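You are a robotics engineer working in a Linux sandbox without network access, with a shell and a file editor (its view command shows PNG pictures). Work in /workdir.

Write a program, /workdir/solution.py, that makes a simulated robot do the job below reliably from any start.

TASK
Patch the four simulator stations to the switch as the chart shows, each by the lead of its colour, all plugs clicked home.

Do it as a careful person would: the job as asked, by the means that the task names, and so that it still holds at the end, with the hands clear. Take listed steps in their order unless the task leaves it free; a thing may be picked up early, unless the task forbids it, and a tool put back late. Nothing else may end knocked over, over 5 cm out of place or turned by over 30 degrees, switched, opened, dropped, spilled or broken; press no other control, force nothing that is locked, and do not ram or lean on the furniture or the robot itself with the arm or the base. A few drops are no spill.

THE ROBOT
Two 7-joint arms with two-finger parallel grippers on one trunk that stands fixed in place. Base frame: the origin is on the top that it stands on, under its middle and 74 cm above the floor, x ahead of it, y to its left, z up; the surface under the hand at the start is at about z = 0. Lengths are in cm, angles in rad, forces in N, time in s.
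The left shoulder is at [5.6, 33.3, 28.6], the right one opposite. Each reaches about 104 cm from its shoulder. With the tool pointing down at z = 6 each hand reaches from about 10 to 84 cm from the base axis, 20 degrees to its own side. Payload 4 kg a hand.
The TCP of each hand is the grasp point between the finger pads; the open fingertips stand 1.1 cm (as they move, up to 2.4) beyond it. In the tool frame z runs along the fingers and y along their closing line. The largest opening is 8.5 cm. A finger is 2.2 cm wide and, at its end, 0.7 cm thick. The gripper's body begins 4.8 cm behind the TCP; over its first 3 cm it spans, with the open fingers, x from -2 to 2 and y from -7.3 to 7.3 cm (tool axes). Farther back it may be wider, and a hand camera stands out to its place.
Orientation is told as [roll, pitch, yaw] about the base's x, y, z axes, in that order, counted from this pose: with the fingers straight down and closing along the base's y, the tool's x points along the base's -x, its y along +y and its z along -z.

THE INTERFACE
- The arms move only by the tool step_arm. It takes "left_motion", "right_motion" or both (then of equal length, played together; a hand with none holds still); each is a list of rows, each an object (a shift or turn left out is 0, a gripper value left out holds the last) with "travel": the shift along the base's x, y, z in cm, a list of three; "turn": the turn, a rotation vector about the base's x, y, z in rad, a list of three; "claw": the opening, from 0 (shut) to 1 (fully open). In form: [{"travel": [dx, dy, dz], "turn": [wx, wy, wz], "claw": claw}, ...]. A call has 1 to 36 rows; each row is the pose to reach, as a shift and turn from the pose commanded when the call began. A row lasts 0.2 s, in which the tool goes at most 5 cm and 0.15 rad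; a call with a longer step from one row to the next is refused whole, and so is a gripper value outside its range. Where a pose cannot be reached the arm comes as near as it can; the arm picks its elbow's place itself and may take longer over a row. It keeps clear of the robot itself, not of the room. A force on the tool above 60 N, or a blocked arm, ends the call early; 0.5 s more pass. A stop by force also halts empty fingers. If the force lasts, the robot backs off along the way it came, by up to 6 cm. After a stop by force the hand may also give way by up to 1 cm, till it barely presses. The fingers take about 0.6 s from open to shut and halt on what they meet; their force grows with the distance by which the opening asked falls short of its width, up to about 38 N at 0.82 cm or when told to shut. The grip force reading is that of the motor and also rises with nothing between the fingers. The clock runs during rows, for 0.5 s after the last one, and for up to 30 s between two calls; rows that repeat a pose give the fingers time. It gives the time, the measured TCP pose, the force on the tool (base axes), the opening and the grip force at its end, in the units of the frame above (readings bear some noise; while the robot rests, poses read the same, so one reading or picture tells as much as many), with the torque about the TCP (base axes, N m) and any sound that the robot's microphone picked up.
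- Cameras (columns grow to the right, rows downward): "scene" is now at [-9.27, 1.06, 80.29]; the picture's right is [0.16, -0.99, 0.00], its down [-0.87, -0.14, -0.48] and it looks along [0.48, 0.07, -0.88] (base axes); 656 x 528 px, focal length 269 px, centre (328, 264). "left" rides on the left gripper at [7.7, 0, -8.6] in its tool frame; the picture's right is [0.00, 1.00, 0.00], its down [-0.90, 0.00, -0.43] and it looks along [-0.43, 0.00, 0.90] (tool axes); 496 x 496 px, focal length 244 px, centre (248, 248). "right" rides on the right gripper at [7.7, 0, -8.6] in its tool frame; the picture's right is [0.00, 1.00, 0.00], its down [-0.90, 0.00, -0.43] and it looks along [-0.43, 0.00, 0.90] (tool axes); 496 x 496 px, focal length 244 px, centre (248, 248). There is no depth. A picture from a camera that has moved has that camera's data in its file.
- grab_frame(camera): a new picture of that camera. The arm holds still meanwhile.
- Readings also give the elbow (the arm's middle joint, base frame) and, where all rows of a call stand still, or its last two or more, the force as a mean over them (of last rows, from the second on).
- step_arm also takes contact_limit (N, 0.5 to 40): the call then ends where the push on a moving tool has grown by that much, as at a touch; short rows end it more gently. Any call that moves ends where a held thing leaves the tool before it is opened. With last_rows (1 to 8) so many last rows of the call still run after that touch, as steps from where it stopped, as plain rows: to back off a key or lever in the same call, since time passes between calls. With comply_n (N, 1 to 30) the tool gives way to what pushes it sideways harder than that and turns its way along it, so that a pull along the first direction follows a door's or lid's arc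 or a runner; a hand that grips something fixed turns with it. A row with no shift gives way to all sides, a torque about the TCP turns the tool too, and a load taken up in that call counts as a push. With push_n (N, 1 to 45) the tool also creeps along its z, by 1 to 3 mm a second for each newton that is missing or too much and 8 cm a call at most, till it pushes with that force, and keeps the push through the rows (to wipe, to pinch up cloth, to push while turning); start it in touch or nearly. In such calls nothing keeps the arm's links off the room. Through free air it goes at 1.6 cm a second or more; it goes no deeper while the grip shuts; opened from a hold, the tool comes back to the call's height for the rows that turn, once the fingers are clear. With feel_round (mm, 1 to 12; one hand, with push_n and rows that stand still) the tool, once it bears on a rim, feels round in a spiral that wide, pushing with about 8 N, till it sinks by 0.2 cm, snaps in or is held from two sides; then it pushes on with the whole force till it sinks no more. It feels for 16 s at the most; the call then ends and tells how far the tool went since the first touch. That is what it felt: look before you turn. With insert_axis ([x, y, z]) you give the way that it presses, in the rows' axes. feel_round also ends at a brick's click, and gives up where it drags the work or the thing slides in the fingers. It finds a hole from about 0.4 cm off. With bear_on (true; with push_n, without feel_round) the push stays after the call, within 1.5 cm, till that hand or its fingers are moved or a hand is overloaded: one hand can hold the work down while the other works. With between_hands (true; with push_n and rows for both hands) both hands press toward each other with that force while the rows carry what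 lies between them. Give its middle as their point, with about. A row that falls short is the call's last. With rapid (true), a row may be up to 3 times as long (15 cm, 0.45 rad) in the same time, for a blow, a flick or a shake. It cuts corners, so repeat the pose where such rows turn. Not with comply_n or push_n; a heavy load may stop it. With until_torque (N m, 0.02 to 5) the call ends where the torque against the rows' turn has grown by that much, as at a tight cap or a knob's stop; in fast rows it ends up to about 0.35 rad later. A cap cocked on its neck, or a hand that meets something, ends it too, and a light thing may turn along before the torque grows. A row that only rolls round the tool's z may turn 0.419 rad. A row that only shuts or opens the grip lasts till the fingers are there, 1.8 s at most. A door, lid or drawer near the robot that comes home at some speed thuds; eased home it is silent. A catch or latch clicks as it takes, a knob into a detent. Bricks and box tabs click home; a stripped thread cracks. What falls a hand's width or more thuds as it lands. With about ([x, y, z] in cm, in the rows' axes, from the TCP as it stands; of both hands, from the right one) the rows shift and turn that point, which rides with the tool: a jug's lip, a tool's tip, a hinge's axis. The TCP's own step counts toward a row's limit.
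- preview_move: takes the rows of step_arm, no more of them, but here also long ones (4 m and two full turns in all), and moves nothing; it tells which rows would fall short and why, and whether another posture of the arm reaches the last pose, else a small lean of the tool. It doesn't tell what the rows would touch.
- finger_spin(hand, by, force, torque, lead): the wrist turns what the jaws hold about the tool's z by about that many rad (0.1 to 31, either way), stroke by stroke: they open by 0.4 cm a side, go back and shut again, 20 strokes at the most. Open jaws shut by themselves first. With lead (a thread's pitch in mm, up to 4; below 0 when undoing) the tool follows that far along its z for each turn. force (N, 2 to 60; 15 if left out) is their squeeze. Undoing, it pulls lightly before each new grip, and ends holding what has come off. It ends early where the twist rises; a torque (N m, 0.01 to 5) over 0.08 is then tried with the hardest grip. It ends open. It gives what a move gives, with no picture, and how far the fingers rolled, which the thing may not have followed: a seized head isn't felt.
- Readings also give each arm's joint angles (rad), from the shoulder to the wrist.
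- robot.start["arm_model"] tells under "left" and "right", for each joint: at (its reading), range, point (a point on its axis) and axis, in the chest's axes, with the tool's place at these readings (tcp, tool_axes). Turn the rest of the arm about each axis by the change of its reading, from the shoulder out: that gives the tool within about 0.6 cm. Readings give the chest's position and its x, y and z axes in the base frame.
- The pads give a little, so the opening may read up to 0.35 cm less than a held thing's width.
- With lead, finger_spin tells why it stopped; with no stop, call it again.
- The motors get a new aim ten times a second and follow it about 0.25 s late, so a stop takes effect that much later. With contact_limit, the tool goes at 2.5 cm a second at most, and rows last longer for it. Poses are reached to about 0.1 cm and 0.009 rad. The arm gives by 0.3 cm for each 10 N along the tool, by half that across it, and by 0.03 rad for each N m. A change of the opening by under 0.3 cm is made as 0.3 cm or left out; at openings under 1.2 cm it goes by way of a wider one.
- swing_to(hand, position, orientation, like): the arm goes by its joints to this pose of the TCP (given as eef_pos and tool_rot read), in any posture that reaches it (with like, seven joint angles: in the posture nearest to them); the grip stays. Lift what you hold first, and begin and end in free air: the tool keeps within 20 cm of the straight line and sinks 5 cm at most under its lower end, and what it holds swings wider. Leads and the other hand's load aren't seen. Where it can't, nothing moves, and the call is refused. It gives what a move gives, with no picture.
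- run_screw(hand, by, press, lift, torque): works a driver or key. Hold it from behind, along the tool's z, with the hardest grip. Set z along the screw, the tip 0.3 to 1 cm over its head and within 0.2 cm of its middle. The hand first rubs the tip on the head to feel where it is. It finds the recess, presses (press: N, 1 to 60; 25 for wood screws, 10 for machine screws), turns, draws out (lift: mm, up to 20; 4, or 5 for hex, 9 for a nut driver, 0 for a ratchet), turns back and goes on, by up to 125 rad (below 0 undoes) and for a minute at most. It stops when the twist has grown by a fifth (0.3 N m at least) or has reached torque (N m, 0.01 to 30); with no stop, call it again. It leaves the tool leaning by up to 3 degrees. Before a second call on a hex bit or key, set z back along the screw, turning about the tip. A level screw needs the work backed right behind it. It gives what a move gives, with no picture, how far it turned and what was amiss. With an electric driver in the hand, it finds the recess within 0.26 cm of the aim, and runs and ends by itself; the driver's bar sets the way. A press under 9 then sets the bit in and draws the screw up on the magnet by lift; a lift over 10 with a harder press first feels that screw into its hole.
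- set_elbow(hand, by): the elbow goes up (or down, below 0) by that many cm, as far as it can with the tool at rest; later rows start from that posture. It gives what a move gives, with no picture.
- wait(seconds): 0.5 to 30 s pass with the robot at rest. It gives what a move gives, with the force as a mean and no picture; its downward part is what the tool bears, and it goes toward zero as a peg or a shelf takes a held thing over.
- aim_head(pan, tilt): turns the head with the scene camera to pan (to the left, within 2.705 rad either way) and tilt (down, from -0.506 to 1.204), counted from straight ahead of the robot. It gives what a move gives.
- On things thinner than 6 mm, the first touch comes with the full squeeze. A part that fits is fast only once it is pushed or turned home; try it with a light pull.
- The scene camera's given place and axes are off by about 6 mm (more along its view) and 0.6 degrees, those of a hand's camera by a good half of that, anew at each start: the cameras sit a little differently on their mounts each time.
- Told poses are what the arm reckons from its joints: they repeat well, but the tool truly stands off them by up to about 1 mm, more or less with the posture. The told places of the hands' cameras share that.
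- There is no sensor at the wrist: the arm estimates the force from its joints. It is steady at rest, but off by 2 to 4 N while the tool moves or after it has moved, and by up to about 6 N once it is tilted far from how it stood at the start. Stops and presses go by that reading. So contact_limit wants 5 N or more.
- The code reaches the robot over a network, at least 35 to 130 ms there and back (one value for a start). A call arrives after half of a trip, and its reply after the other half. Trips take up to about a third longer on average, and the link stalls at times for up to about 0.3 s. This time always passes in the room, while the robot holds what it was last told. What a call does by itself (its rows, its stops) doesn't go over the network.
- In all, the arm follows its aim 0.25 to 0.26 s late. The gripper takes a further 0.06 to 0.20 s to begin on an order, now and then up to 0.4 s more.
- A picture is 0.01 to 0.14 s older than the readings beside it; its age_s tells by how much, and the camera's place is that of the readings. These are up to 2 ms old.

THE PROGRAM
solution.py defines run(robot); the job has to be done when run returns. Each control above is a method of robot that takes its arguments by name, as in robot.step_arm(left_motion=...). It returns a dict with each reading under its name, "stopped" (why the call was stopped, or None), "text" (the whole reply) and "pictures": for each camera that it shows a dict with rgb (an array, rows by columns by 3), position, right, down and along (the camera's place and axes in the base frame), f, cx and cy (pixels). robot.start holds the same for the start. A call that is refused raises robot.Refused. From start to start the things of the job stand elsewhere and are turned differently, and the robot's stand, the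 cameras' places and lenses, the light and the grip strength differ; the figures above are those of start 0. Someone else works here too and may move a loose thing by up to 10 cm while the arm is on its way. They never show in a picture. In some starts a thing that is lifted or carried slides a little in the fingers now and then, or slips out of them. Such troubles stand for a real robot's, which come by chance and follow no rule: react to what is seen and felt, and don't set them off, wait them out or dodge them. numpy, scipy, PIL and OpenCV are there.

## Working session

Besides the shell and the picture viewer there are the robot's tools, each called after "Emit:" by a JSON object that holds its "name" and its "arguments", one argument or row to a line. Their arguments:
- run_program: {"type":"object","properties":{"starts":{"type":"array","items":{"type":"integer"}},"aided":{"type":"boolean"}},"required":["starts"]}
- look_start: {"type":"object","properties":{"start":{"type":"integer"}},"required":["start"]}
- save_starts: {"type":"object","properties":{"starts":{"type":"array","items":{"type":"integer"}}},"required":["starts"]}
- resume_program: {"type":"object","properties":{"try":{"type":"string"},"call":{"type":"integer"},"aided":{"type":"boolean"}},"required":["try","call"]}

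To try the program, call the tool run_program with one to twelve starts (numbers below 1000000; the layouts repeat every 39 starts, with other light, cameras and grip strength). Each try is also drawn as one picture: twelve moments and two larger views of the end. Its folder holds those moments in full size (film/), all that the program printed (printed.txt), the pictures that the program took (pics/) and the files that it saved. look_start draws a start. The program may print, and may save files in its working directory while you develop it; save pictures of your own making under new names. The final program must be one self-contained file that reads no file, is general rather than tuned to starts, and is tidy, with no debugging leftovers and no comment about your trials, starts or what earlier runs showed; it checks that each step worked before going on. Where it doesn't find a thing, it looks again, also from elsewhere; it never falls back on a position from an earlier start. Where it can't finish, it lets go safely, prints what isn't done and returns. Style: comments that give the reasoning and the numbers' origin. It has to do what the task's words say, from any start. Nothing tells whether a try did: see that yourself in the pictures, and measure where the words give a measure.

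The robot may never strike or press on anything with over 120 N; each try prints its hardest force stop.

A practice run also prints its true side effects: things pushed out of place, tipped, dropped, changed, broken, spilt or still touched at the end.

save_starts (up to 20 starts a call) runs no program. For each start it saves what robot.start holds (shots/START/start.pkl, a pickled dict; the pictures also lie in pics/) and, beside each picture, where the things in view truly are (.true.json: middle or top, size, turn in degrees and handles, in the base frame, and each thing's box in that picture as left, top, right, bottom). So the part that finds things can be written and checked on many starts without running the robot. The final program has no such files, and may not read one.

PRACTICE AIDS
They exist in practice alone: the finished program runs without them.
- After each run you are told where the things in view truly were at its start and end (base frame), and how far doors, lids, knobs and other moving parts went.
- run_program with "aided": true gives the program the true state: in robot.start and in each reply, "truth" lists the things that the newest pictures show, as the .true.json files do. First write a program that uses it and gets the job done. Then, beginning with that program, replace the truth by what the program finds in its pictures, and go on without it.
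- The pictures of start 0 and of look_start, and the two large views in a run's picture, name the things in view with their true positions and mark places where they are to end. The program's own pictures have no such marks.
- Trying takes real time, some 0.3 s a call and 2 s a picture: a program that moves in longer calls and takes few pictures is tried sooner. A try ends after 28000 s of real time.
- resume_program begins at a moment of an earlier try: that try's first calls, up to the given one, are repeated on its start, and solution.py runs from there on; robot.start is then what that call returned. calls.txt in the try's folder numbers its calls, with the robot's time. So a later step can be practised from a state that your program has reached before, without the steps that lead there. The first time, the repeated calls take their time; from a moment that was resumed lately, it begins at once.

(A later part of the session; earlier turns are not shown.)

```bash
cd /workdir; ls; wc -l src/*.py; cat src/a_head.py src/b_plan.py
```

```text
__pycache__
lib.py
old
pics
rough.pkl
runs
shots
solution.py
src
start0
tools
v
  120 src/a_head.py
  214 src/b_plan.py
  205 src/c_route.py
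  188 src/d_arm.py
  105 src/e_rail.py
  107 src/f_chart.py
  144 src/g_plug.py
  126 src/h_bench.py
  326 src/i_job.py
 1535 total
"""Patch the simulator stations to the switch as the chart shows.

The plugs lie flat and the ports face up.  A plug is therefore held with the
hand leaning back over its cord, so that a quarter turn stands it upright with
the hand leaning toward the robot, clear of the chart.  Where the plug lies so
that no arm can lean that way, it is first lifted from above, laid on a free
spot and gripped anew there.  Lengths are in cm, angles in rad, forces in N.
"""
from collections import namedtuple
from functools import cached_property
from itertools import combinations, islice, product

import cv2
import numpy as np
from scipy import ndimage
from scipy.optimize import least_squares
from scipy.spatial.transform import Rotation

X, Y, Z = np.eye(3)
TOOL_DOWN = np.diag([-1.0, 1.0, -1.0])      # tool axes at roll = pitch = yaw = 0

# The plug, measured in close pictures.  Its frame sits in the middle of the
# coloured boot: x toward the nose, y across the fingers, z out of the top face.
BOOT_HALF = np.array([1.2, 0.70, 0.65])
NOSE_LENGTH = 1.3
RELIEF_LENGTH = 1.1                         # the cone between boot and cord
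CORD_RADIUS = 0.18
TETHER = 37.0                               # a 44 cm cord, less the bends at its ends

# The boxes on the rail, triangulated with the hand cameras.  The rail's frame lies
# on the bench under the switch's last port: x toward the chart, y along the row.
BOX_TOP = 6.24
BOX_FRONT, BOX_BACK = 2.3, 4.9              # from the row of ports
SWITCH_PITCH, STATION_PITCH, SWITCH_TO_STATION = 3.4, 5.6, 7.2
SWITCH_PORTS, STATIONS = 5, 4
PORT_OFFSETS = np.r_[SWITCH_PITCH * np.arange(SWITCH_PORTS)[::-1],
                     -SWITCH_TO_STATION - STATION_PITCH * np.arange(STATIONS)]
RAIL_LEFT, RAIL_RIGHT = PORT_OFFSETS[0] + 2.0, PORT_OFFSETS[-1] - 2.7
CHART_SLOPE, CHART_HEIGHT = 0.586, 26.5     # the chart leans back by 30 degrees
WALL_BEHIND = 28.0                          # the wall begins behind the chart's rear foot

# The finger, from the robot's description.
FINGER_REACH, FINGER_HALF_WIDTH, FULL_OPENING = 2.4, 1.1, 8.5
GRIP_OPENING = 2.4                          # 5 mm of play on each side of the boot
TIP_GAP = 0.33                              # the fingers pass over a cord without pressing it


class Setback(Exception):
    """A step did not work out; the caller lets go, looks again and retries."""


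class Touch(Setback):
    """A guarded move has met something."""


def unit(v):
    return v / np.linalg.norm(v, axis=-1, keepdims=True)


def turn(vector):
    return Rotation.from_rotvec(vector).as_matrix()


def turn_between(a, b):
    """Rotation vector (base axes) that takes the axes of a into those of b."""
    return Rotation.from_matrix(b[..., :3, :3] @ np.swapaxes(a[..., :3, :3], -1, -2)).as_rotvec()


def pose(position, axes):
    """4 x 4 pose(s) from position(s) and 3 x 3 axes."""
    position, axes = np.asarray(position, float), np.asarray(axes, float)
    out = np.zeros(np.broadcast_shapes(position.shape[:-1], axes.shape[:-2]) + (4, 4))
    out[..., :3, :3], out[..., :3, 3], out[..., 3, 3] = axes, position, 1.0
    return out


def shifted(poses, by):
    return pose(poses[..., :3, 3] + by, poses[..., :3, :3])


def placed(frame, points):
    """Points given in a frame, in the base's axes."""
    return np.asarray(points, float) @ frame[:3, :3].T + frame[:3, 3]


def nudged(frame, change):
    """A pose shifted and turned in its own axes by six numbers."""
    return frame @ pose(change[:3], turn(change[3:]))


def blend(a, b, share):
    """The pose a given share of the way from a to b, straight and turning evenly."""
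    position = a[..., :3, 3] + share * (b[..., :3, 3] - a[..., :3, 3])
    return pose(position, turn(share * turn_between(a, b)) @ a[..., :3, :3])


def steps_between(a, b, shift, angle):
    far = np.linalg.norm(b[..., :3, 3] - a[..., :3, 3], axis=-1).max()
    wide = np.linalg.norm(turn_between(a, b), axis=-1).max()
    return max(1, int(np.ceil(max(far / shift, wide / angle))))


def plug_pose(position, nose, top):
    nose, top = np.broadcast_arrays(np.asarray(nose, float), np.asarray(top, float))
    return pose(position, np.stack([nose, np.cross(top, nose), top], -1))


def grip_pose(lean):
    """The tool's pose in the plug's frame; lean is the angle between fingers and plug.

    The fingers' low corner stays TIP_GAP above the face the plug lies on.  Their
    front corner stays 0.35 behind the boot's front, which ends on the box, unless
    that would take them off the boot: such a steep grip only serves for carrying.
    The camera is on the nose's side; a lean below 0 has it on the cord's side.
    """
    sine, cosine = abs(np.sin(lean)), np.cos(lean)
    along, camera_side = np.array([cosine, 0.0, -sine]), np.sign(lean) * np.array([sine, 0.0, cosine])
    tip = np.array([max(BOOT_HALF[0] - 0.35 - FINGER_HALF_WIDTH * sine, 0.0), 0.0,
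                    TIP_GAP - BOOT_HALF[2] + FINGER_HALF_WIDTH * abs(cosine)])
    return pose(tip - FINGER_REACH * along, np.c_[camera_side, np.cross(along, camera_side), along])

# ---------------------------------------------------------------- arms and room

def _mirrored(balls):
    return [(x, side * y, z, r) for x, y, z, r in balls for side in (1, -1)]


# Balls (x, y, z, radius; tool frame) that cover the hand at GRIP_OPENING,
# measured in side views.  The first FINGER_BALLS may come close to things.
HAND_BALLS = np.array(
    _mirrored([(0.7, 1.6, 1.95, 0.45), (-0.7, 1.6, 1.95, 0.45), (0, 1.55, 0.4, 0.95)])
    + _mirrored([(0, 3.3, -2.7, 0.9), (0, 4.3, -4.7, 0.9), (0, 5.3, -6.8, 1.2), (0, 1.8, -4.5, 2.1),
                 (6.3, 2.6, -15.6, 2.2)])
    + [(0, 0, -8, 3.2), (0, 0, -12, 4.1), (0, 0, -17, 4.0), (0, 0, -22, 4.0), (0, 0, -26.5, 4.5),
       (8.2, 0, -10, 2.0), (-3.8, 0, -10, 2.0)])
FINGER_BALLS = 6
LINK_RADII = np.array([5.2, 4.6, 4.6, 4.8, 6.5, 5.2, 5.2, 5.2])    # wrist to upper arm
BALL_RADII = np.r_[HAND_BALLS[:, 3], LINK_RADII]
HAND_AND_WRIST = len(HAND_BALLS) + 1
# Fingers may touch; the hand's pose is known well, the links' only to 0.6 cm.
BALL_MARGINS = np.r_[[-0.25] * FINGER_BALLS, [0.2] * (len(HAND_BALLS) - FINGER_BALLS), [1.0] * len(LINK_RADII)]
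COARSE_BALLS = np.r_[4, 5, 10, 11, 14:len(BALL_RADII)]
JOINT_MARGIN = 0.1              # nearer to a joint's end the arm leaves its predicted way


class Linkage:
    """Kinematics of one arm, for many postures at once."""

    def __init__(self, model, chest):
        self.rest = np.array(model["at"])
        self.low, self.high = np.array(model["range"]).T
        self.points = np.array(model["point"]) + chest
        self.axes = unit(np.array(model["axis"]))
        self.tool = pose(np.array(model["tcp"]) + chest,
                         Rotation.from_matrix(np.array(model["tool_axes"]).T).as_matrix())
        self.skews = np.cross(np.eye(3), self.axes[:, None])
        self.seeds = np.random.default_rng(0).uniform([-2.2, 0.1, -2, 0.6, -3, -2, -3], [2.2, 1.5, 2, 2.4, 3, 2, 3], (70, 7))
        self.column = np.array([[*self.points[0, :2], z, r] for z, r in
                                ((3, 5.0), (9, 5.0), (15, 5.0), (21, 5.2), (self.points[1, 2], 6.8))])

    def forward(self, q):
        """Tool poses, joint points and joint axes."""
        axes, shift = np.tile(np.eye(3), (len(q), 1, 1)), np.zeros((len(q), 3))
        points, directions = [], []
        for i, skew in enumerate(self.skews):
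            point = axes @ self.points[i] + shift
            points.append(point)
            directions.append(axes @ self.axes[i])
            angle = (q[:, i] - self.rest[i])[:, None, None]
            axes = axes @ (np.eye(3) + np.sin(angle) * skew + (1 - np.cos(angle)) * (skew @ skew))
            shift = point - axes @ self.points[i]
        return pose(shift, axes) @ self.tool, np.stack(points, 1), np.stack(directions, 1)

    def step(self, q, goal, damping=1e-5):
        """The least joint motion toward the goal, which is how the arm follows rows."""
        tool, points, axes = self.forward(q)
        error = np.c_[(goal[..., :3, 3] - tool[:, :3, 3]) / 50, turn_between(tool, goal)]
        jac = np.concatenate([np.cross(axes, tool[:, None, :3, 3] - points) / 50, axes], 2)
        gram = np.swapaxes(jac, 1, 2) @ jac + damping * np.eye(6)
        return (jac @ np.linalg.solve(gram, error[..., None]))[..., 0], np.linalg.norm(error, axis=1)

    def solve(self, goals, seeds):
        """Postures for the goals, searched from the seeds, and which of them were found."""
        q = seeds.copy()
        for _ in range(30):
            change, error = self.step(q, goals, 2e-3)
            q += change / np.maximum(1, np.abs(change).max(1, keepdims=True) / 0.5)
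            q[:, ::2] = (q[:, ::2] + np.pi) % (2 * np.pi) - np.pi
            q[:, 1::2] = np.clip(q[:, 1::2], self.low[1::2], self.high[1::2])
        return q, (error < 2e-3) & (q[:, 1] > -0.3)     # the mirrored shoulder adds only long swings

    def joint_slack(self, q):
        return np.minimum(q - self.low, self.high - q).min(1) - JOINT_MARGIN

    def balls(self, q):
        """Middles of the balls that cover the moving part of the arm (see BALL_RADII)."""
        tool, points, _ = self.forward(q)
        hand = HAND_BALLS[:, :3] @ np.swapaxes(tool[:, :3, :3], 1, 2) + tool[:, None, :3, 3]
        shoulder, elbow, wrist = points[:, 1], points[:, 3], points[:, 5]
        links = [wrist + s * (elbow - wrist) for s in (0, 0.25, 0.5, 0.75, 1)]
        links += [elbow + s * (shoulder - elbow) for s in (0.2, 0.4, 0.6)]
        return np.concatenate([hand, np.stack(links, 1)], 1)


def _gap_to_balls(points, balls):
    squares = ((points ** 2).sum(-1)[..., None] - 2 * points @ balls[:, :3].T
               + (balls[:, :3] ** 2).sum(-1))
    return (np.sqrt(np.maximum(squares, 0)) - balls[:, 3]).min(-1)


def _gap_to_box(points, low, high):
    excess = np.maximum(np.array(low) - points, points - np.array(high))
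    return np.linalg.norm(np.maximum(excess, 0), axis=-1) + np.minimum(excess.max(-1), 0)


def gap_to_boxes(rail, points):
    local = (points - rail[:3, 3]) @ rail[:3, :3]
    return _gap_to_box(local, (-BOX_FRONT, RAIL_RIGHT, -9), (BOX_BACK, RAIL_LEFT, BOX_TOP))


class Room:
    """What an arm has to keep clear of: bench, boxes, chart, wall, mast and the other arm."""

    # Foot, bracket and pole of the head's mast, from hand camera pictures.
    MAST = np.array([(0, 0, 2, 5.2), (2.8, 0, 8, 3.2)]
                    + [(-1.5 - 0.15 * h, 0, 10 + h, 3.2) for h in range(0, 70, 5)])

    def __init__(self, rail, chart, filled_ports, linkage, other_linkage, other_joints):
        self.rail, self.chart, self.linkage = rail, chart, linkage
        other = np.c_[other_linkage.balls(other_joints[None])[0], BALL_RADII + 1.0][COARSE_BALLS]
        self.robot = np.vstack([self.MAST, other_linkage.column, other])
        self.plugs = np.array([(0, PORT_OFFSETS[i], BOX_TOP + h, r) for i in filled_ports
                               for h, r in ((0.8, 0.7), (1.7, 0.7), (2.8, 0.45))])

    def gaps(self, points, aloft=False):
        """Distance to the nearest thing; aloft, loose and plugged cords count as well."""
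        local = (points - self.rail[:3, 3]) @ self.rail[:3, :3]
        y, z = local[..., 1], local[..., 2]
        chart = np.maximum((points - self.chart[:3, 3]) @ self.chart[:3, 2], z - CHART_HEIGHT - 1.5)
        # Other people's things, up to 13 cm tall, begin a hand's length beside the rail.
        clutter = np.maximum((z + y - RAIL_RIGHT + 13) * 0.7, z - 13)
        wall = self.rail[0, 3] + WALL_BEHIND - points[..., 0]
        gaps = [z - 6 * aloft, chart - 2 * aloft, wall, clutter, gap_to_boxes(self.rail, points) - 3 * aloft,
                _gap_to_balls(points, self.robot)]
        if len(self.plugs):
            gaps.append(_gap_to_balls(local, self.plugs))
            if aloft:
                gaps.append(_gap_to_box(local, (-8, RAIL_RIGHT, 0), (20, RAIL_LEFT, 22)))
        return np.min(gaps, 0)

    def hand_fits(self, tools):
        points = HAND_BALLS[:, :3] @ np.swapaxes(tools[..., :3, :3], -1, -2) + tools[..., None, :3, 3]
        return (self.gaps(points) > (BALL_RADII + BALL_MARGINS)[:len(HAND_BALLS)]).all(-1)

    def wrist_fits(self, points):
        return self.gaps(points) > LINK_RADII[0] + 1

    def slack(self, q, aloft=False):
        """Spare room of postures in cm, below 0 if too tight; 0.1 rad of a joint counts as 1 cm."""
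        points = self.linkage.balls(q)
        gaps = self.gaps(points, aloft) - BALL_RADII - BALL_MARGINS
        own = _gap_to_balls(points[:, :HAND_AND_WRIST], self.linkage.column) - BALL_RADII[:HAND_AND_WRIST] - 1
        # The hand works close to things by design: where it fits, its room doesn't rank postures.
        hand = gaps[:, :len(HAND_BALLS)].min(1)
        return np.min([np.where(hand < 0, hand, np.inf), gaps[:, len(HAND_BALLS):].min(1), own.min(1),
                       10 * self.linkage.joint_slack(q)], 0)

    def trace(self, q, waypoints, least=np.inf):
        """Follow straight ways through the waypoints; gives the end postures and the least slack."""
        q = q.copy()
        least = least + np.zeros(len(q))
        last = self.linkage.forward(q)[0]
        for waypoint in waypoints:
            waypoint = np.broadcast_to(waypoint, last.shape)
            alive = np.flatnonzero(least > 0)
            count = steps_between(last[alive], waypoint[alive], 3.5, 0.2) if len(alive) else 0
            for k in range(1, count + 1):
                goal = blend(last[alive], waypoint[alive], k / count)
                change, _ = self.linkage.step(q[alive], goal)
                touch_up, _ = self.linkage.step(q[alive] + change, goal)
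                q[alive] += change + touch_up
                # A joint that has to race means a way too near to a singular posture.
                calm = 10 * (0.6 - np.abs(change).max(1) - 3 * np.abs(touch_up).max(1))
                least[alive] = np.min([least[alive], self.slack(q[alive]), calm], 0)
                alive = alive[least[alive] > 0]
                if not len(alive):
                    break
            last = waypoint
        return q, least

    def postures(self, goal, near):
        """The distinct postures that reach a pose with room to spare."""
        q, found = self.linkage.solve(goal, np.vstack([near, self.linkage.seeds]))
        kept = []
        for posture in q[found & (self.slack(q) > 0)]:
            if all(np.abs(posture - other).max() > 0.25 for other in kept):
                kept.append(posture)
        return np.array(kept).reshape(-1, 7)

    def swing_is_clear(self, a, b):
        """For pairs of postures: is the straight way of the joints free?"""
        a, b = np.broadcast_arrays(np.atleast_2d(a), np.atleast_2d(b))
        count = int(np.abs(b - a).max() / 0.1) + 2
        way = (a[:, None] + np.linspace(0, 1, count)[:, None] * (b - a)[:, None]).reshape(-1, 7)
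        clear = self.linkage.balls(way)[:, :HAND_AND_WRIST, 0].min(1) > -15    # only the front has been seen
        for aloft in (False, True):
            slack = self.slack(way, aloft).reshape(len(a), count)
            clear &= (slack >= np.minimum(slack[:, [0, -1]].min(1, keepdims=True), 0) - 0.05).ravel()
        return clear.reshape(len(a), count).all(1)

    def swings(self, a, b):
        """Postures to swing through from a to b, or None; detours are tried shortest first."""
        if self.swing_is_clear(a, b)[0]:
            return [b]
        rng = np.random.default_rng(0)
        vias = a + rng.uniform(0, 1, (900, 7)) * (b - a) + rng.normal(size=(900, 7)) * rng.uniform(0.1, 1, (900, 1))
        vias = vias[self.slack(vias, aloft=True) > 0]
        tips = self.linkage.forward(np.vstack([a, b, vias]))[0][:, :3, 3]
        detours = np.linalg.norm(tips[2:, None] - tips[:2], axis=2).sum(1)
        vias = vias[np.argsort(swing_length(a, vias) + swing_length(vias, b) + 0.03 * detours)]
        for batch in np.array_split(vias, len(vias) // 25 + 1):
            if len(batch):
                batch = batch[self.swing_is_clear(a, batch)]
            if len(batch):
                batch = batch[self.swing_is_clear(batch, b)]
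            if len(batch):
                return [batch[0], b]
        return None


def swing_length(a, b):
    """The slowest joint sets a swing's time; the shoulder's joints count more, as they sweep more room."""
    change = np.abs(b - a)
    return change.max(-1) + 0.3 * change[..., :4].sum(-1)
```

```bash
cd /workdir; cat src/c_route.py src/d_arm.py
```

```text
# ---------------------------------------------------------------- routes of a plug

SEATED_HEIGHT = BOX_TOP + BOOT_HALF[0]                  # of the boot's middle
CARRY_HEIGHT = SEATED_HEIGHT + NOSE_LENGTH + 0.35       # the nose just clears the boxes
# Leans of the fingers from the plug's axis (see grip_pose), the best first.  A flatter hand meets
# the bench when it takes the plug; a steeper one meets it, or the boxes, when it plugs in.
PLUGGING_LEANS = np.radians([54, 46, 62, 38, -54, 70, -62, 30, -48, 24])
CARRYING_LEANS = np.radians([80, 62, 100, -80, 48, 118, 34])

# A route: the posture over the plug, the plug's frame and the lean of the grip, the frame's pose at
# the goal, the kind of way there (see carry), and for a port its number and the level run before it.
Route = namedtuple("Route", "cost posture frame lean goal way port run_in")


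def _heading_and_tilt(tools):
    axes = tools[..., :3, :3] @ TOOL_DOWN
    quaternion = Rotation.from_matrix(axes).as_quat()
    heading = 2 * np.arctan2(quaternion[..., 2:3], quaternion[..., 3:])
    return heading, Rotation.from_matrix(turn(-heading * Z) @ axes).as_rotvec()


def swivel_between(a, b, near=0.0):
    """The hand's turn about the vertical from a to b; of the possible ones, that nearest to the one given."""
    change = (_heading_and_tilt(b)[0] - _heading_and_tilt(a)[0])[..., 0]
    return near + (change - near + np.pi) % (2 * np.pi) - np.pi


def carry(a, b, way):
    """Tool poses from a to b on a straight line.

    The way is two numbers: about how far the hand swivels, and how much its tilting
    comes before (above 0) or after its swivelling, which steers round a straight wrist.
    """
    (heading, tilt), (_, end_tilt) = _heading_and_tilt(a), _heading_and_tilt(b)
    swivel, haste = swivel_between(a, b, way[..., 0])[..., None], way[..., 1:]
    return [pose(a[..., :3, 3] + share * (b[..., :3, 3] - a[..., :3, 3]),
                 turn((heading + (share - early) * swivel) * Z) @ turn(tilt + (share + early) * (end_tilt - tilt)) @ TOOL_DOWN)
            for share in (0.2, 0.4, 0.6, 0.8, 1.0) for early in [haste * share * (1 - share)]]


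def grip_frames(plug):
    """The plug's frame for each way that the hand could come at it, the best first."""
    frames = []
    for quarter in range(4):
        axes = plug[:3, :3] @ turn(quarter * np.pi / 2 * X)
        roll = np.arctan2(axes[2, 1], axes[2, 2])
        if abs(axes[2, 0]) > 0.9:                       # standing: any face will do
            frames.append((0.0, pose(plug[:3, 3], axes)))
            continue
        # Closing fingers mostly turn the plug flat between them, so the hand need not match its roll:
        # it follows as far as it stays clear of the bench, or rolls to keep its knuckles off a box.
        for hand_roll in (np.clip(roll, -0.3, 0.3), -0.13, 0.13, -0.26, 0.26, -0.42, 0.42):
            if abs(hand_roll - roll) < 0.8:
                frames.append((0.5 * abs(hand_roll) + abs(hand_roll - roll),
                               pose(plug[:3, 3], axes @ turn((hand_roll - roll) * X))))
    return [frame for _, frame in sorted(frames, key=lambda item: item[0])]


def off_bench(tool):
    """The same pose, raised if a corner of the open fingers would meet the bench."""
    corners = np.array([(x, y, FINGER_REACH) for x in (-FINGER_HALF_WIDTH, FINGER_HALF_WIDTH) for y in (-1.6, 1.6)])
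    lowest = (corners @ tool[2, :3]).min() + tool[2, 3]
    return shifted(tool, max(0.0, 0.12 - lowest) * Z)


def grasp_pose(frame, lean):
    return off_bench(frame @ grip_pose(lean))


def followed(frame, plug):
    """A grip's frame moved onto a newer sighting of its plug, keeping the hand's roll."""
    return pose(plug[:3, 3], turn(np.cross(frame[:3, 0], plug[:3, 0])) @ frame[:3, :3])


def raised(tools, plugs):
    """The same poses with the plug at carrying height."""
    return shifted(tools, np.maximum(CARRY_HEIGHT - plugs[..., 2:3, 3], 4.0) * Z)


def is_wide_grip(frame, plug):
    """Do fingers that close along the frame's y take the plug across its wide side?"""
    return abs(frame[:3, 1] @ plug[:3, 1]) > np.sqrt(0.5)


def seat_poses(rail, port, wide_grip):
    """Poses of the gripped plug's frame in a port; the port's wide side lies along the row."""
    tops = [-X, X] if wide_grip else [-Y, Y]
    return [rail @ plug_pose([0, PORT_OFFSETS[port], SEATED_HEIGHT], -Z, top) for top in tops]


def docking_way(seated_tool, run_in):
    """In front of the port, over it, in it, and drawn back.

    The plug comes in level from the front, under the arches of other leads;
    its nose sweeps away a cord that lies on the port.
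    """
    over = shifted(seated_tool, (CARRY_HEIGHT - SEATED_HEIGHT) * Z)
    return shifted(over, -run_in * X), over, seated_tool, shifted(seated_tool, -4.5 * seated_tool[:3, 2])


class Chains:
    """Many trial motions at once: each has a posture, the pose it stands at, its slack, cost and choices."""

    def __init__(self, **columns):
        self.__dict__.update(columns)

    @classmethod
    def starting(cls, postures, tool, costs):
        count = len(postures)
        return cls(q=postures, first=postures, number=np.arange(count), cost=costs + np.zeros(count),
                   tool=np.tile(tool, (count, 1, 1)), slack=np.full(count, np.inf))

    def __len__(self):
        return len(self.q)

    def where(self, index, **more):
        return Chains(**{**{name: column[index] for name, column in vars(self).items()}, **more})

    def follow(self, room, waypoints):
        """The chains that get through the waypoints."""
        q, slack = room.trace(self.q, waypoints, self.slack)
        alive = slack > 0
        return self.where(alive, q=q[alive], slack=slack[alive],
                          tool=np.broadcast_to(waypoints[-1], self.tool.shape)[alive])

    def carried(self, room, waypoints):
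        """The chains that get to the first waypoint by some way, and through the rest; the best first."""
        index, ways = [], []
        for i, short in enumerate(swivel_between(self.tool, waypoints[0])):
            swivels = [short, short - np.copysign(2 * np.pi, short)][:1 + (abs(short) > 1.4)]
            ways += product(swivels, (0.0, 0.7, -0.7))
            index += [i] * (len(ways) - len(index))
        ways = np.array(ways)
        going = self.where(index, way=ways, cost=self.cost[index] + np.abs(ways) @ [0.8, 0.5])
        going = going.follow(room, carry(going.tool, waypoints[0], ways) + list(waypoints[1:]))
        going.cost = going.cost + 1.5 * np.maximum(2.0 - going.slack, 0)
        return going.where(np.argsort(going.cost))


class RoutePlanner:
    """Finds a grip and postures in which one arm can take a plug all the way to its goal."""

    def __init__(self, room, joints):
        self.room, self.joints = room, joints

    def may_reach(self, tools):
        """A quick test: the wrist, 31 cm behind the TCP, between elbow folded and elbow stretched."""
        wrist = tools[..., :3, 3] - 31 * tools[..., :3, 2]
        far = np.linalg.norm(wrist - self.room.linkage.points[1], axis=-1)
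        return (far > 25) & (far < 72.5) & self.room.hand_fits(tools) & self.room.wrist_fits(wrist)

    def lift(self, plug, lean):
        """The grip's frame and the chains that have lifted the plug with this lean; or None."""
        frames = grip_frames(plug)
        grasps = np.array([grasp_pose(frame, lean) for frame in frames]).reshape(-1, 4, 4)
        for i in np.flatnonzero((grasps[:, 2, 2] < -0.35) & self.may_reach(grasps))[:2]:
            above = raised(grasps[i], frames[i])
            q = self.room.postures(above, self.joints)
            askew = np.sort(np.abs(frames[i][:3, 1] @ plug[:3, 1:3]))[0]
            chains = Chains.starting(q, above, 0.6 * swing_length(self.joints, q) + 12 * askew)
            chains = chains.follow(self.room, [grasps[i], above])
            if len(chains):
                return frames[i], chains
        return None

    def dock(self, chains, frame, lean, port, wide_grip):
        """{a chain's number: its best Route into the port}."""
        routes = {}
        for seat, run_in in product(seat_poses(self.room.rail, port, wide_grip), (4.0, 1.0)):
            waypoints = np.array(docking_way(seat @ grip_pose(lean), run_in))
            open_chains = chains.where(~np.isin(chains.number, list(routes)))
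            if len(open_chains) and self.may_reach(waypoints).all():
                done = open_chains.carried(self.room, waypoints)
                for cost, number, first, way in zip(done.cost, done.number, done.first, done.way):
                    routes.setdefault(number, Route(cost + (run_in < 2), first, frame, lean, seat, way, port, run_in))
        return routes

    def to_port(self, plug, lean, ports, doubt):
        """The best Route with this lean into one of the ports ({port: its cost}); or None.

        The plug may lie on its other face than it seems to; a posture that
        has no way for that case costs the doubt more.
        """
        frame, chains = self.lift(plug, lean) or (None, None)
        routes = []
        for port, cost in ports.items() if chains else ():
            wide_grip = is_wide_grip(frame, plug)
            likely = self.dock(chains, frame, lean, port, wide_grip)
            other = self.dock(chains, frame, lean, port, not wide_grip) if doubt else {}
            routes += [route._replace(cost=route.cost + cost + doubt * (number not in other))
                       for number, route in likely.items()]
            routes += [route._replace(cost=route.cost + cost + 3 * doubt) for route in other.values()]
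        return min(routes, key=lambda route: route.cost, default=None)

    def onward(self, tool, frame, lean, port, wide_grip):
        """The Route into the port for a plug that is in the fingers; or None."""
        chains = Chains.starting(self.joints[None], tool, 0.0).follow(self.room, [raised(tool, frame)])
        return self.dock(chains, frame, lean, port, wide_grip).get(0)

    def to_spot(self, frame, chains, lean, spot):
        """The Route by which one of the chains lays the plug on a spot of the bench; or None."""
        goal = grasp_pose(spot, lean)
        done = chains.carried(self.room, [raised(goal, spot), goal]) if self.may_reach(goal) else ()
        return Route(done.cost[0], done.first[0], frame, lean, spot, done.way[0], None, None) if len(done) else None

# ---------------------------------------------------------------- driving an arm

CAMERA_IN_TOOL = np.array([7.7, 0.0, -8.6])
PARKED = np.array([-1.6, 0.45, -1.0, 1.5, 0.4, 1.4, 2.3])   # elbow out, hand high beside the rail
SNAG_FORCE = 15                 # well over the force reading's drift, and harmless to a cord


class View:
    """A picture and the pose of its camera; a hand's picture also knows the hand's pose and opening."""

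    def __init__(self, picture, mount=np.eye(4), tool=None, opening=None):
        axes = np.c_[picture["right"], picture["down"], picture["along"]]
        self.rgb = np.ascontiguousarray(picture["rgb"], np.uint8)
        self.told = pose(picture["position"], Rotation.from_matrix(axes).as_matrix())
        self.camera = self.told @ mount
        self.focal = picture["f"]
        self.centre = np.array([picture["cx"], picture["cy"]]) - 0.5
        self.tool, self.opening = tool, opening

    def project(self, points, camera=None):
        camera = self.camera if camera is None else camera
        local = (points - camera[:3, 3]) @ camera[:3, :3]
        return self.centre + self.focal * local[..., :2] / np.maximum(local[..., 2:], 0.1)

    def rays(self, pixels):
        local = (np.asarray(pixels) - self.centre) / self.focal
        return unit(local @ self.camera[:3, :2].T + self.camera[:3, 2])

    def at_height(self, pixels, z):
        rays = self.rays(pixels)
        return self.camera[:3, 3] + rays * (z - self.camera[2, 3]) / np.minimum(rays[..., 2:], -1e-3)

    def scale_at(self, point):
        """Pixels to the cm."""
        return self.focal / max((point - self.camera[:3, 3]) @ self.camera[:3, 2], 0.1)

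    def sample(self, points, image=None):
        """The picture's values at a grid of points; 0 outside it."""
        pixels = np.clip(self.project(points), -9, 2000).astype(np.float32)
        return cv2.remap(self.rgb if image is None else image, pixels[..., 0], pixels[..., 1], cv2.INTER_LINEAR)

    @cached_property
    def colours(self):
        return colour_strengths(self.rgb)

    @cached_property
    def unhidden(self):
        """1 where the camera's own hand can't be in the way."""
        mask = np.ones(self.rgb.shape[:2], np.uint8)
        if self.tool is not None:
            gap = self.opening / 2
            tip = FINGER_REACH - 1.3 * (self.opening / FULL_OPENING) ** 2
            # Finger, its joint, the links and the palm, as boxes (low and high corner) in the tool's frame.
            boxes = [((-1.2, gap, -2.5), (1.2, gap + 1.2, tip + 0.1)),
                     ((-1.4, gap + 0.1, -4.0), (1.5, gap + 3.2, tip - 4.1)),
                     ((-2.0, 0.6, -8.0), (2.0, 7.3, tip - 6.0))]
            for low, high in boxes + [((-2.2, -2.0, -8.0), (2.2, 2.0, -5.5))]:
                for side in (1, -1):
                    corners = np.array(list(product(*zip(low, high)))) * [1, side, 1]
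                    pixels = self.project(placed(self.tool, corners))
                    cv2.fillConvexPoly(mask, cv2.convexHull(np.clip(pixels, -3000, 3000).astype(np.int32)), 0)
        return mask


class Arm:
    """One arm: its latest readings and its moves."""

    def __init__(self, robot, side):
        self.robot, self.side = robot, side
        self.linkage = Linkage(robot.start["arm_model"][side], np.array(robot.start["chest position"]))
        self.mount = np.eye(4)      # the camera's true pose in the frame of its told one
        self.rail = None            # the rail as this arm has measured it
        self.parked = False
        self.trail = []             # the poses that its rows have passed
        self.read(robot.start)

    def read(self, reply):
        axes = Rotation.from_euler("xyz", reply[self.side + "_tool_rot"]).as_matrix() @ TOOL_DOWN
        self.tool = pose(reply[self.side + "_eef_pos"], axes)
        self.joints = np.array(reply[self.side + "_joint angles"])
        self.opening = reply[self.side + "_gripper_width"]
        self.force = np.array(reply[self.side + "_force"])
        return reply

    def play(self, rows, **options):
        try:
            return self.read(self.robot.step_arm(**{self.side + "_motion": rows}, **options))
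        except self.robot.Refused as refusal:
            raise Setback(f"a move was refused: {refusal}") from None

    def rows_through(self, waypoints, pace):
        """Poses for successive rows, gathering and losing speed gently.

        A row goes up to 3.2 cm and 0.12 rad.  No joint turns by over 0.17 rad in one:
        at about 0.21 it lags, and the elbow leaves the way that was checked.
        """
        way, lengths, q = [self.tool], [], self.joints[None]
        for start, end in zip([self.tool, *waypoints], waypoints):
            count = steps_between(start, end, 3.2, 0.12)
            for k in range(1, count + 1):
                last, goal = way[-1], blend(start, end, k / count)
                change = self.linkage.step(q, goal, 1e-3)[0] - self.linkage.step(q, last, 1e-3)[0]
                q = q + self.linkage.step(q, goal, 1e-3)[0]
                way.append(goal)
                lengths.append(max(np.linalg.norm(goal[:3, 3] - last[:3, 3]) / 3.2, np.abs(change).max() / 0.17,
                                   np.linalg.norm(turn_between(last, goal)) / 0.12, 1e-6))
        marks = np.r_[0, np.cumsum(lengths)]
        count = int(np.ceil(marks[-1] / pace)) + (2 if marks[-1] > 0.3 * pace else 0)
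        speeds = np.minimum(np.minimum(np.arange(count) + 1, count - np.arange(count)), 3)
        poses = []
        for done in np.cumsum(speeds) / speeds.sum() * marks[-1]:
            leg = min(np.searchsorted(marks, done) - 1, len(lengths) - 1)
            poses.append(blend(way[leg], way[leg + 1], (done - marks[leg]) / lengths[leg]))
        return np.array(poses)

    def rows_to(self, poses):
        return [{"travel": list(p[:3, 3] - self.tool[:3, 3]), "turn": list(turn_between(self.tool, p))} for p in poses]

    def can_follow(self, waypoints):
        """The robot's own verdict on a way."""
        try:
            return "fall short" not in self.robot.preview_move(**{self.side + "_motion": self.rows_to(waypoints)})["text"]
        except self.robot.Refused:
            return False

    def move(self, waypoints, pace=1.0, **options):
        """Straight ways through the waypoints.  Raises Touch where a contact_limit ends the move."""
        self.parked = False
        poses, opening = self.rows_through(waypoints, pace), self.opening
        while len(poses):
            part = poses[:24]                           # under half a turn a call
            stopped = self.play(self.rows_to(part), **options)["stopped"]
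            misses = (np.linalg.norm(part[:, :3, 3] - self.tool[:3, 3], axis=1)
                      + 10 * np.linalg.norm(turn_between(part, self.tool), axis=1))
            done = misses.argmin() + 1 if stopped else len(part)
            self.trail += list(poses[:done])
            poses = poses[done:]
            if stopped and "left the tool" in stopped and self.opening > opening - 0.1:
                continue                                # the fingers still hold: it was a cord that they had brushed
            if stopped:
                raise (Touch if "as was asked" in stopped else Setback)(f"the {self.side} arm was {stopped}")
            if not self.is_at(part[-1], 0.8, 0.08):
                raise Setback(f"the {self.side} arm fell short of its way")

    def feels_something(self, waypoints, force):
        """Move till the end, or till the force has grown by so much; tells which."""
        try:
            self.move(waypoints, contact_limit=force)
        except Touch:
            return True
        return False

    def is_at(self, goal, distance, angle):
        return (np.linalg.norm(goal[:3, 3] - self.tool[:3, 3]) < distance
                and np.linalg.norm(turn_between(self.tool, goal)) < angle)

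    def set_opening(self, opening):
        self.play([{"claw": opening / FULL_OPENING}])

    def swing(self, postures, goal=None):
        """By the joints through the postures, in pieces short enough to stay on the way that was checked."""
        self.parked = False
        start = self.joints
        for i, posture in enumerate(postures):
            count = int(np.abs(posture - start)[:6].max() / 1.0) + 1
            for k in range(1, count + 1):
                like = start + (posture - start) * k / count
                last = goal is not None and i == len(postures) - 1 and k == count
                target = goal if last else self.linkage.forward(like[None])[0][0]
                angles = Rotation.from_matrix(target[:3, :3] @ TOOL_DOWN).as_euler("xyz")
                try:
                    reply = self.read(self.robot.swing_to(hand=self.side, position=list(target[:3, 3]),
                                                          orientation=list(angles), like=list(like)))
                except self.robot.Refused as refusal:
                    raise Setback(f"a swing was refused: {refusal}") from None
                if reply["stopped"]:
                    raise Setback(f"the {self.side} arm was stopped: {reply['stopped']}")
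            start = posture

    def picture(self):
        return View(self.robot.grab_frame(camera=self.side)["pictures"][self.side], self.mount, self.tool, self.opening)


def viewing_pose(target, distance, heading, tilt=(0.0, 0.0)):
    """A tool pose whose camera has the target 14 degrees off the fingers' line, where they never hide it."""
    axes = turn(np.r_[tilt, 0.0]) @ turn(heading * Z) @ TOOL_DOWN
    return pose(target - axes @ (CAMERA_IN_TOOL + distance * np.array([-0.24, 0.0, 0.97])), axes)
```

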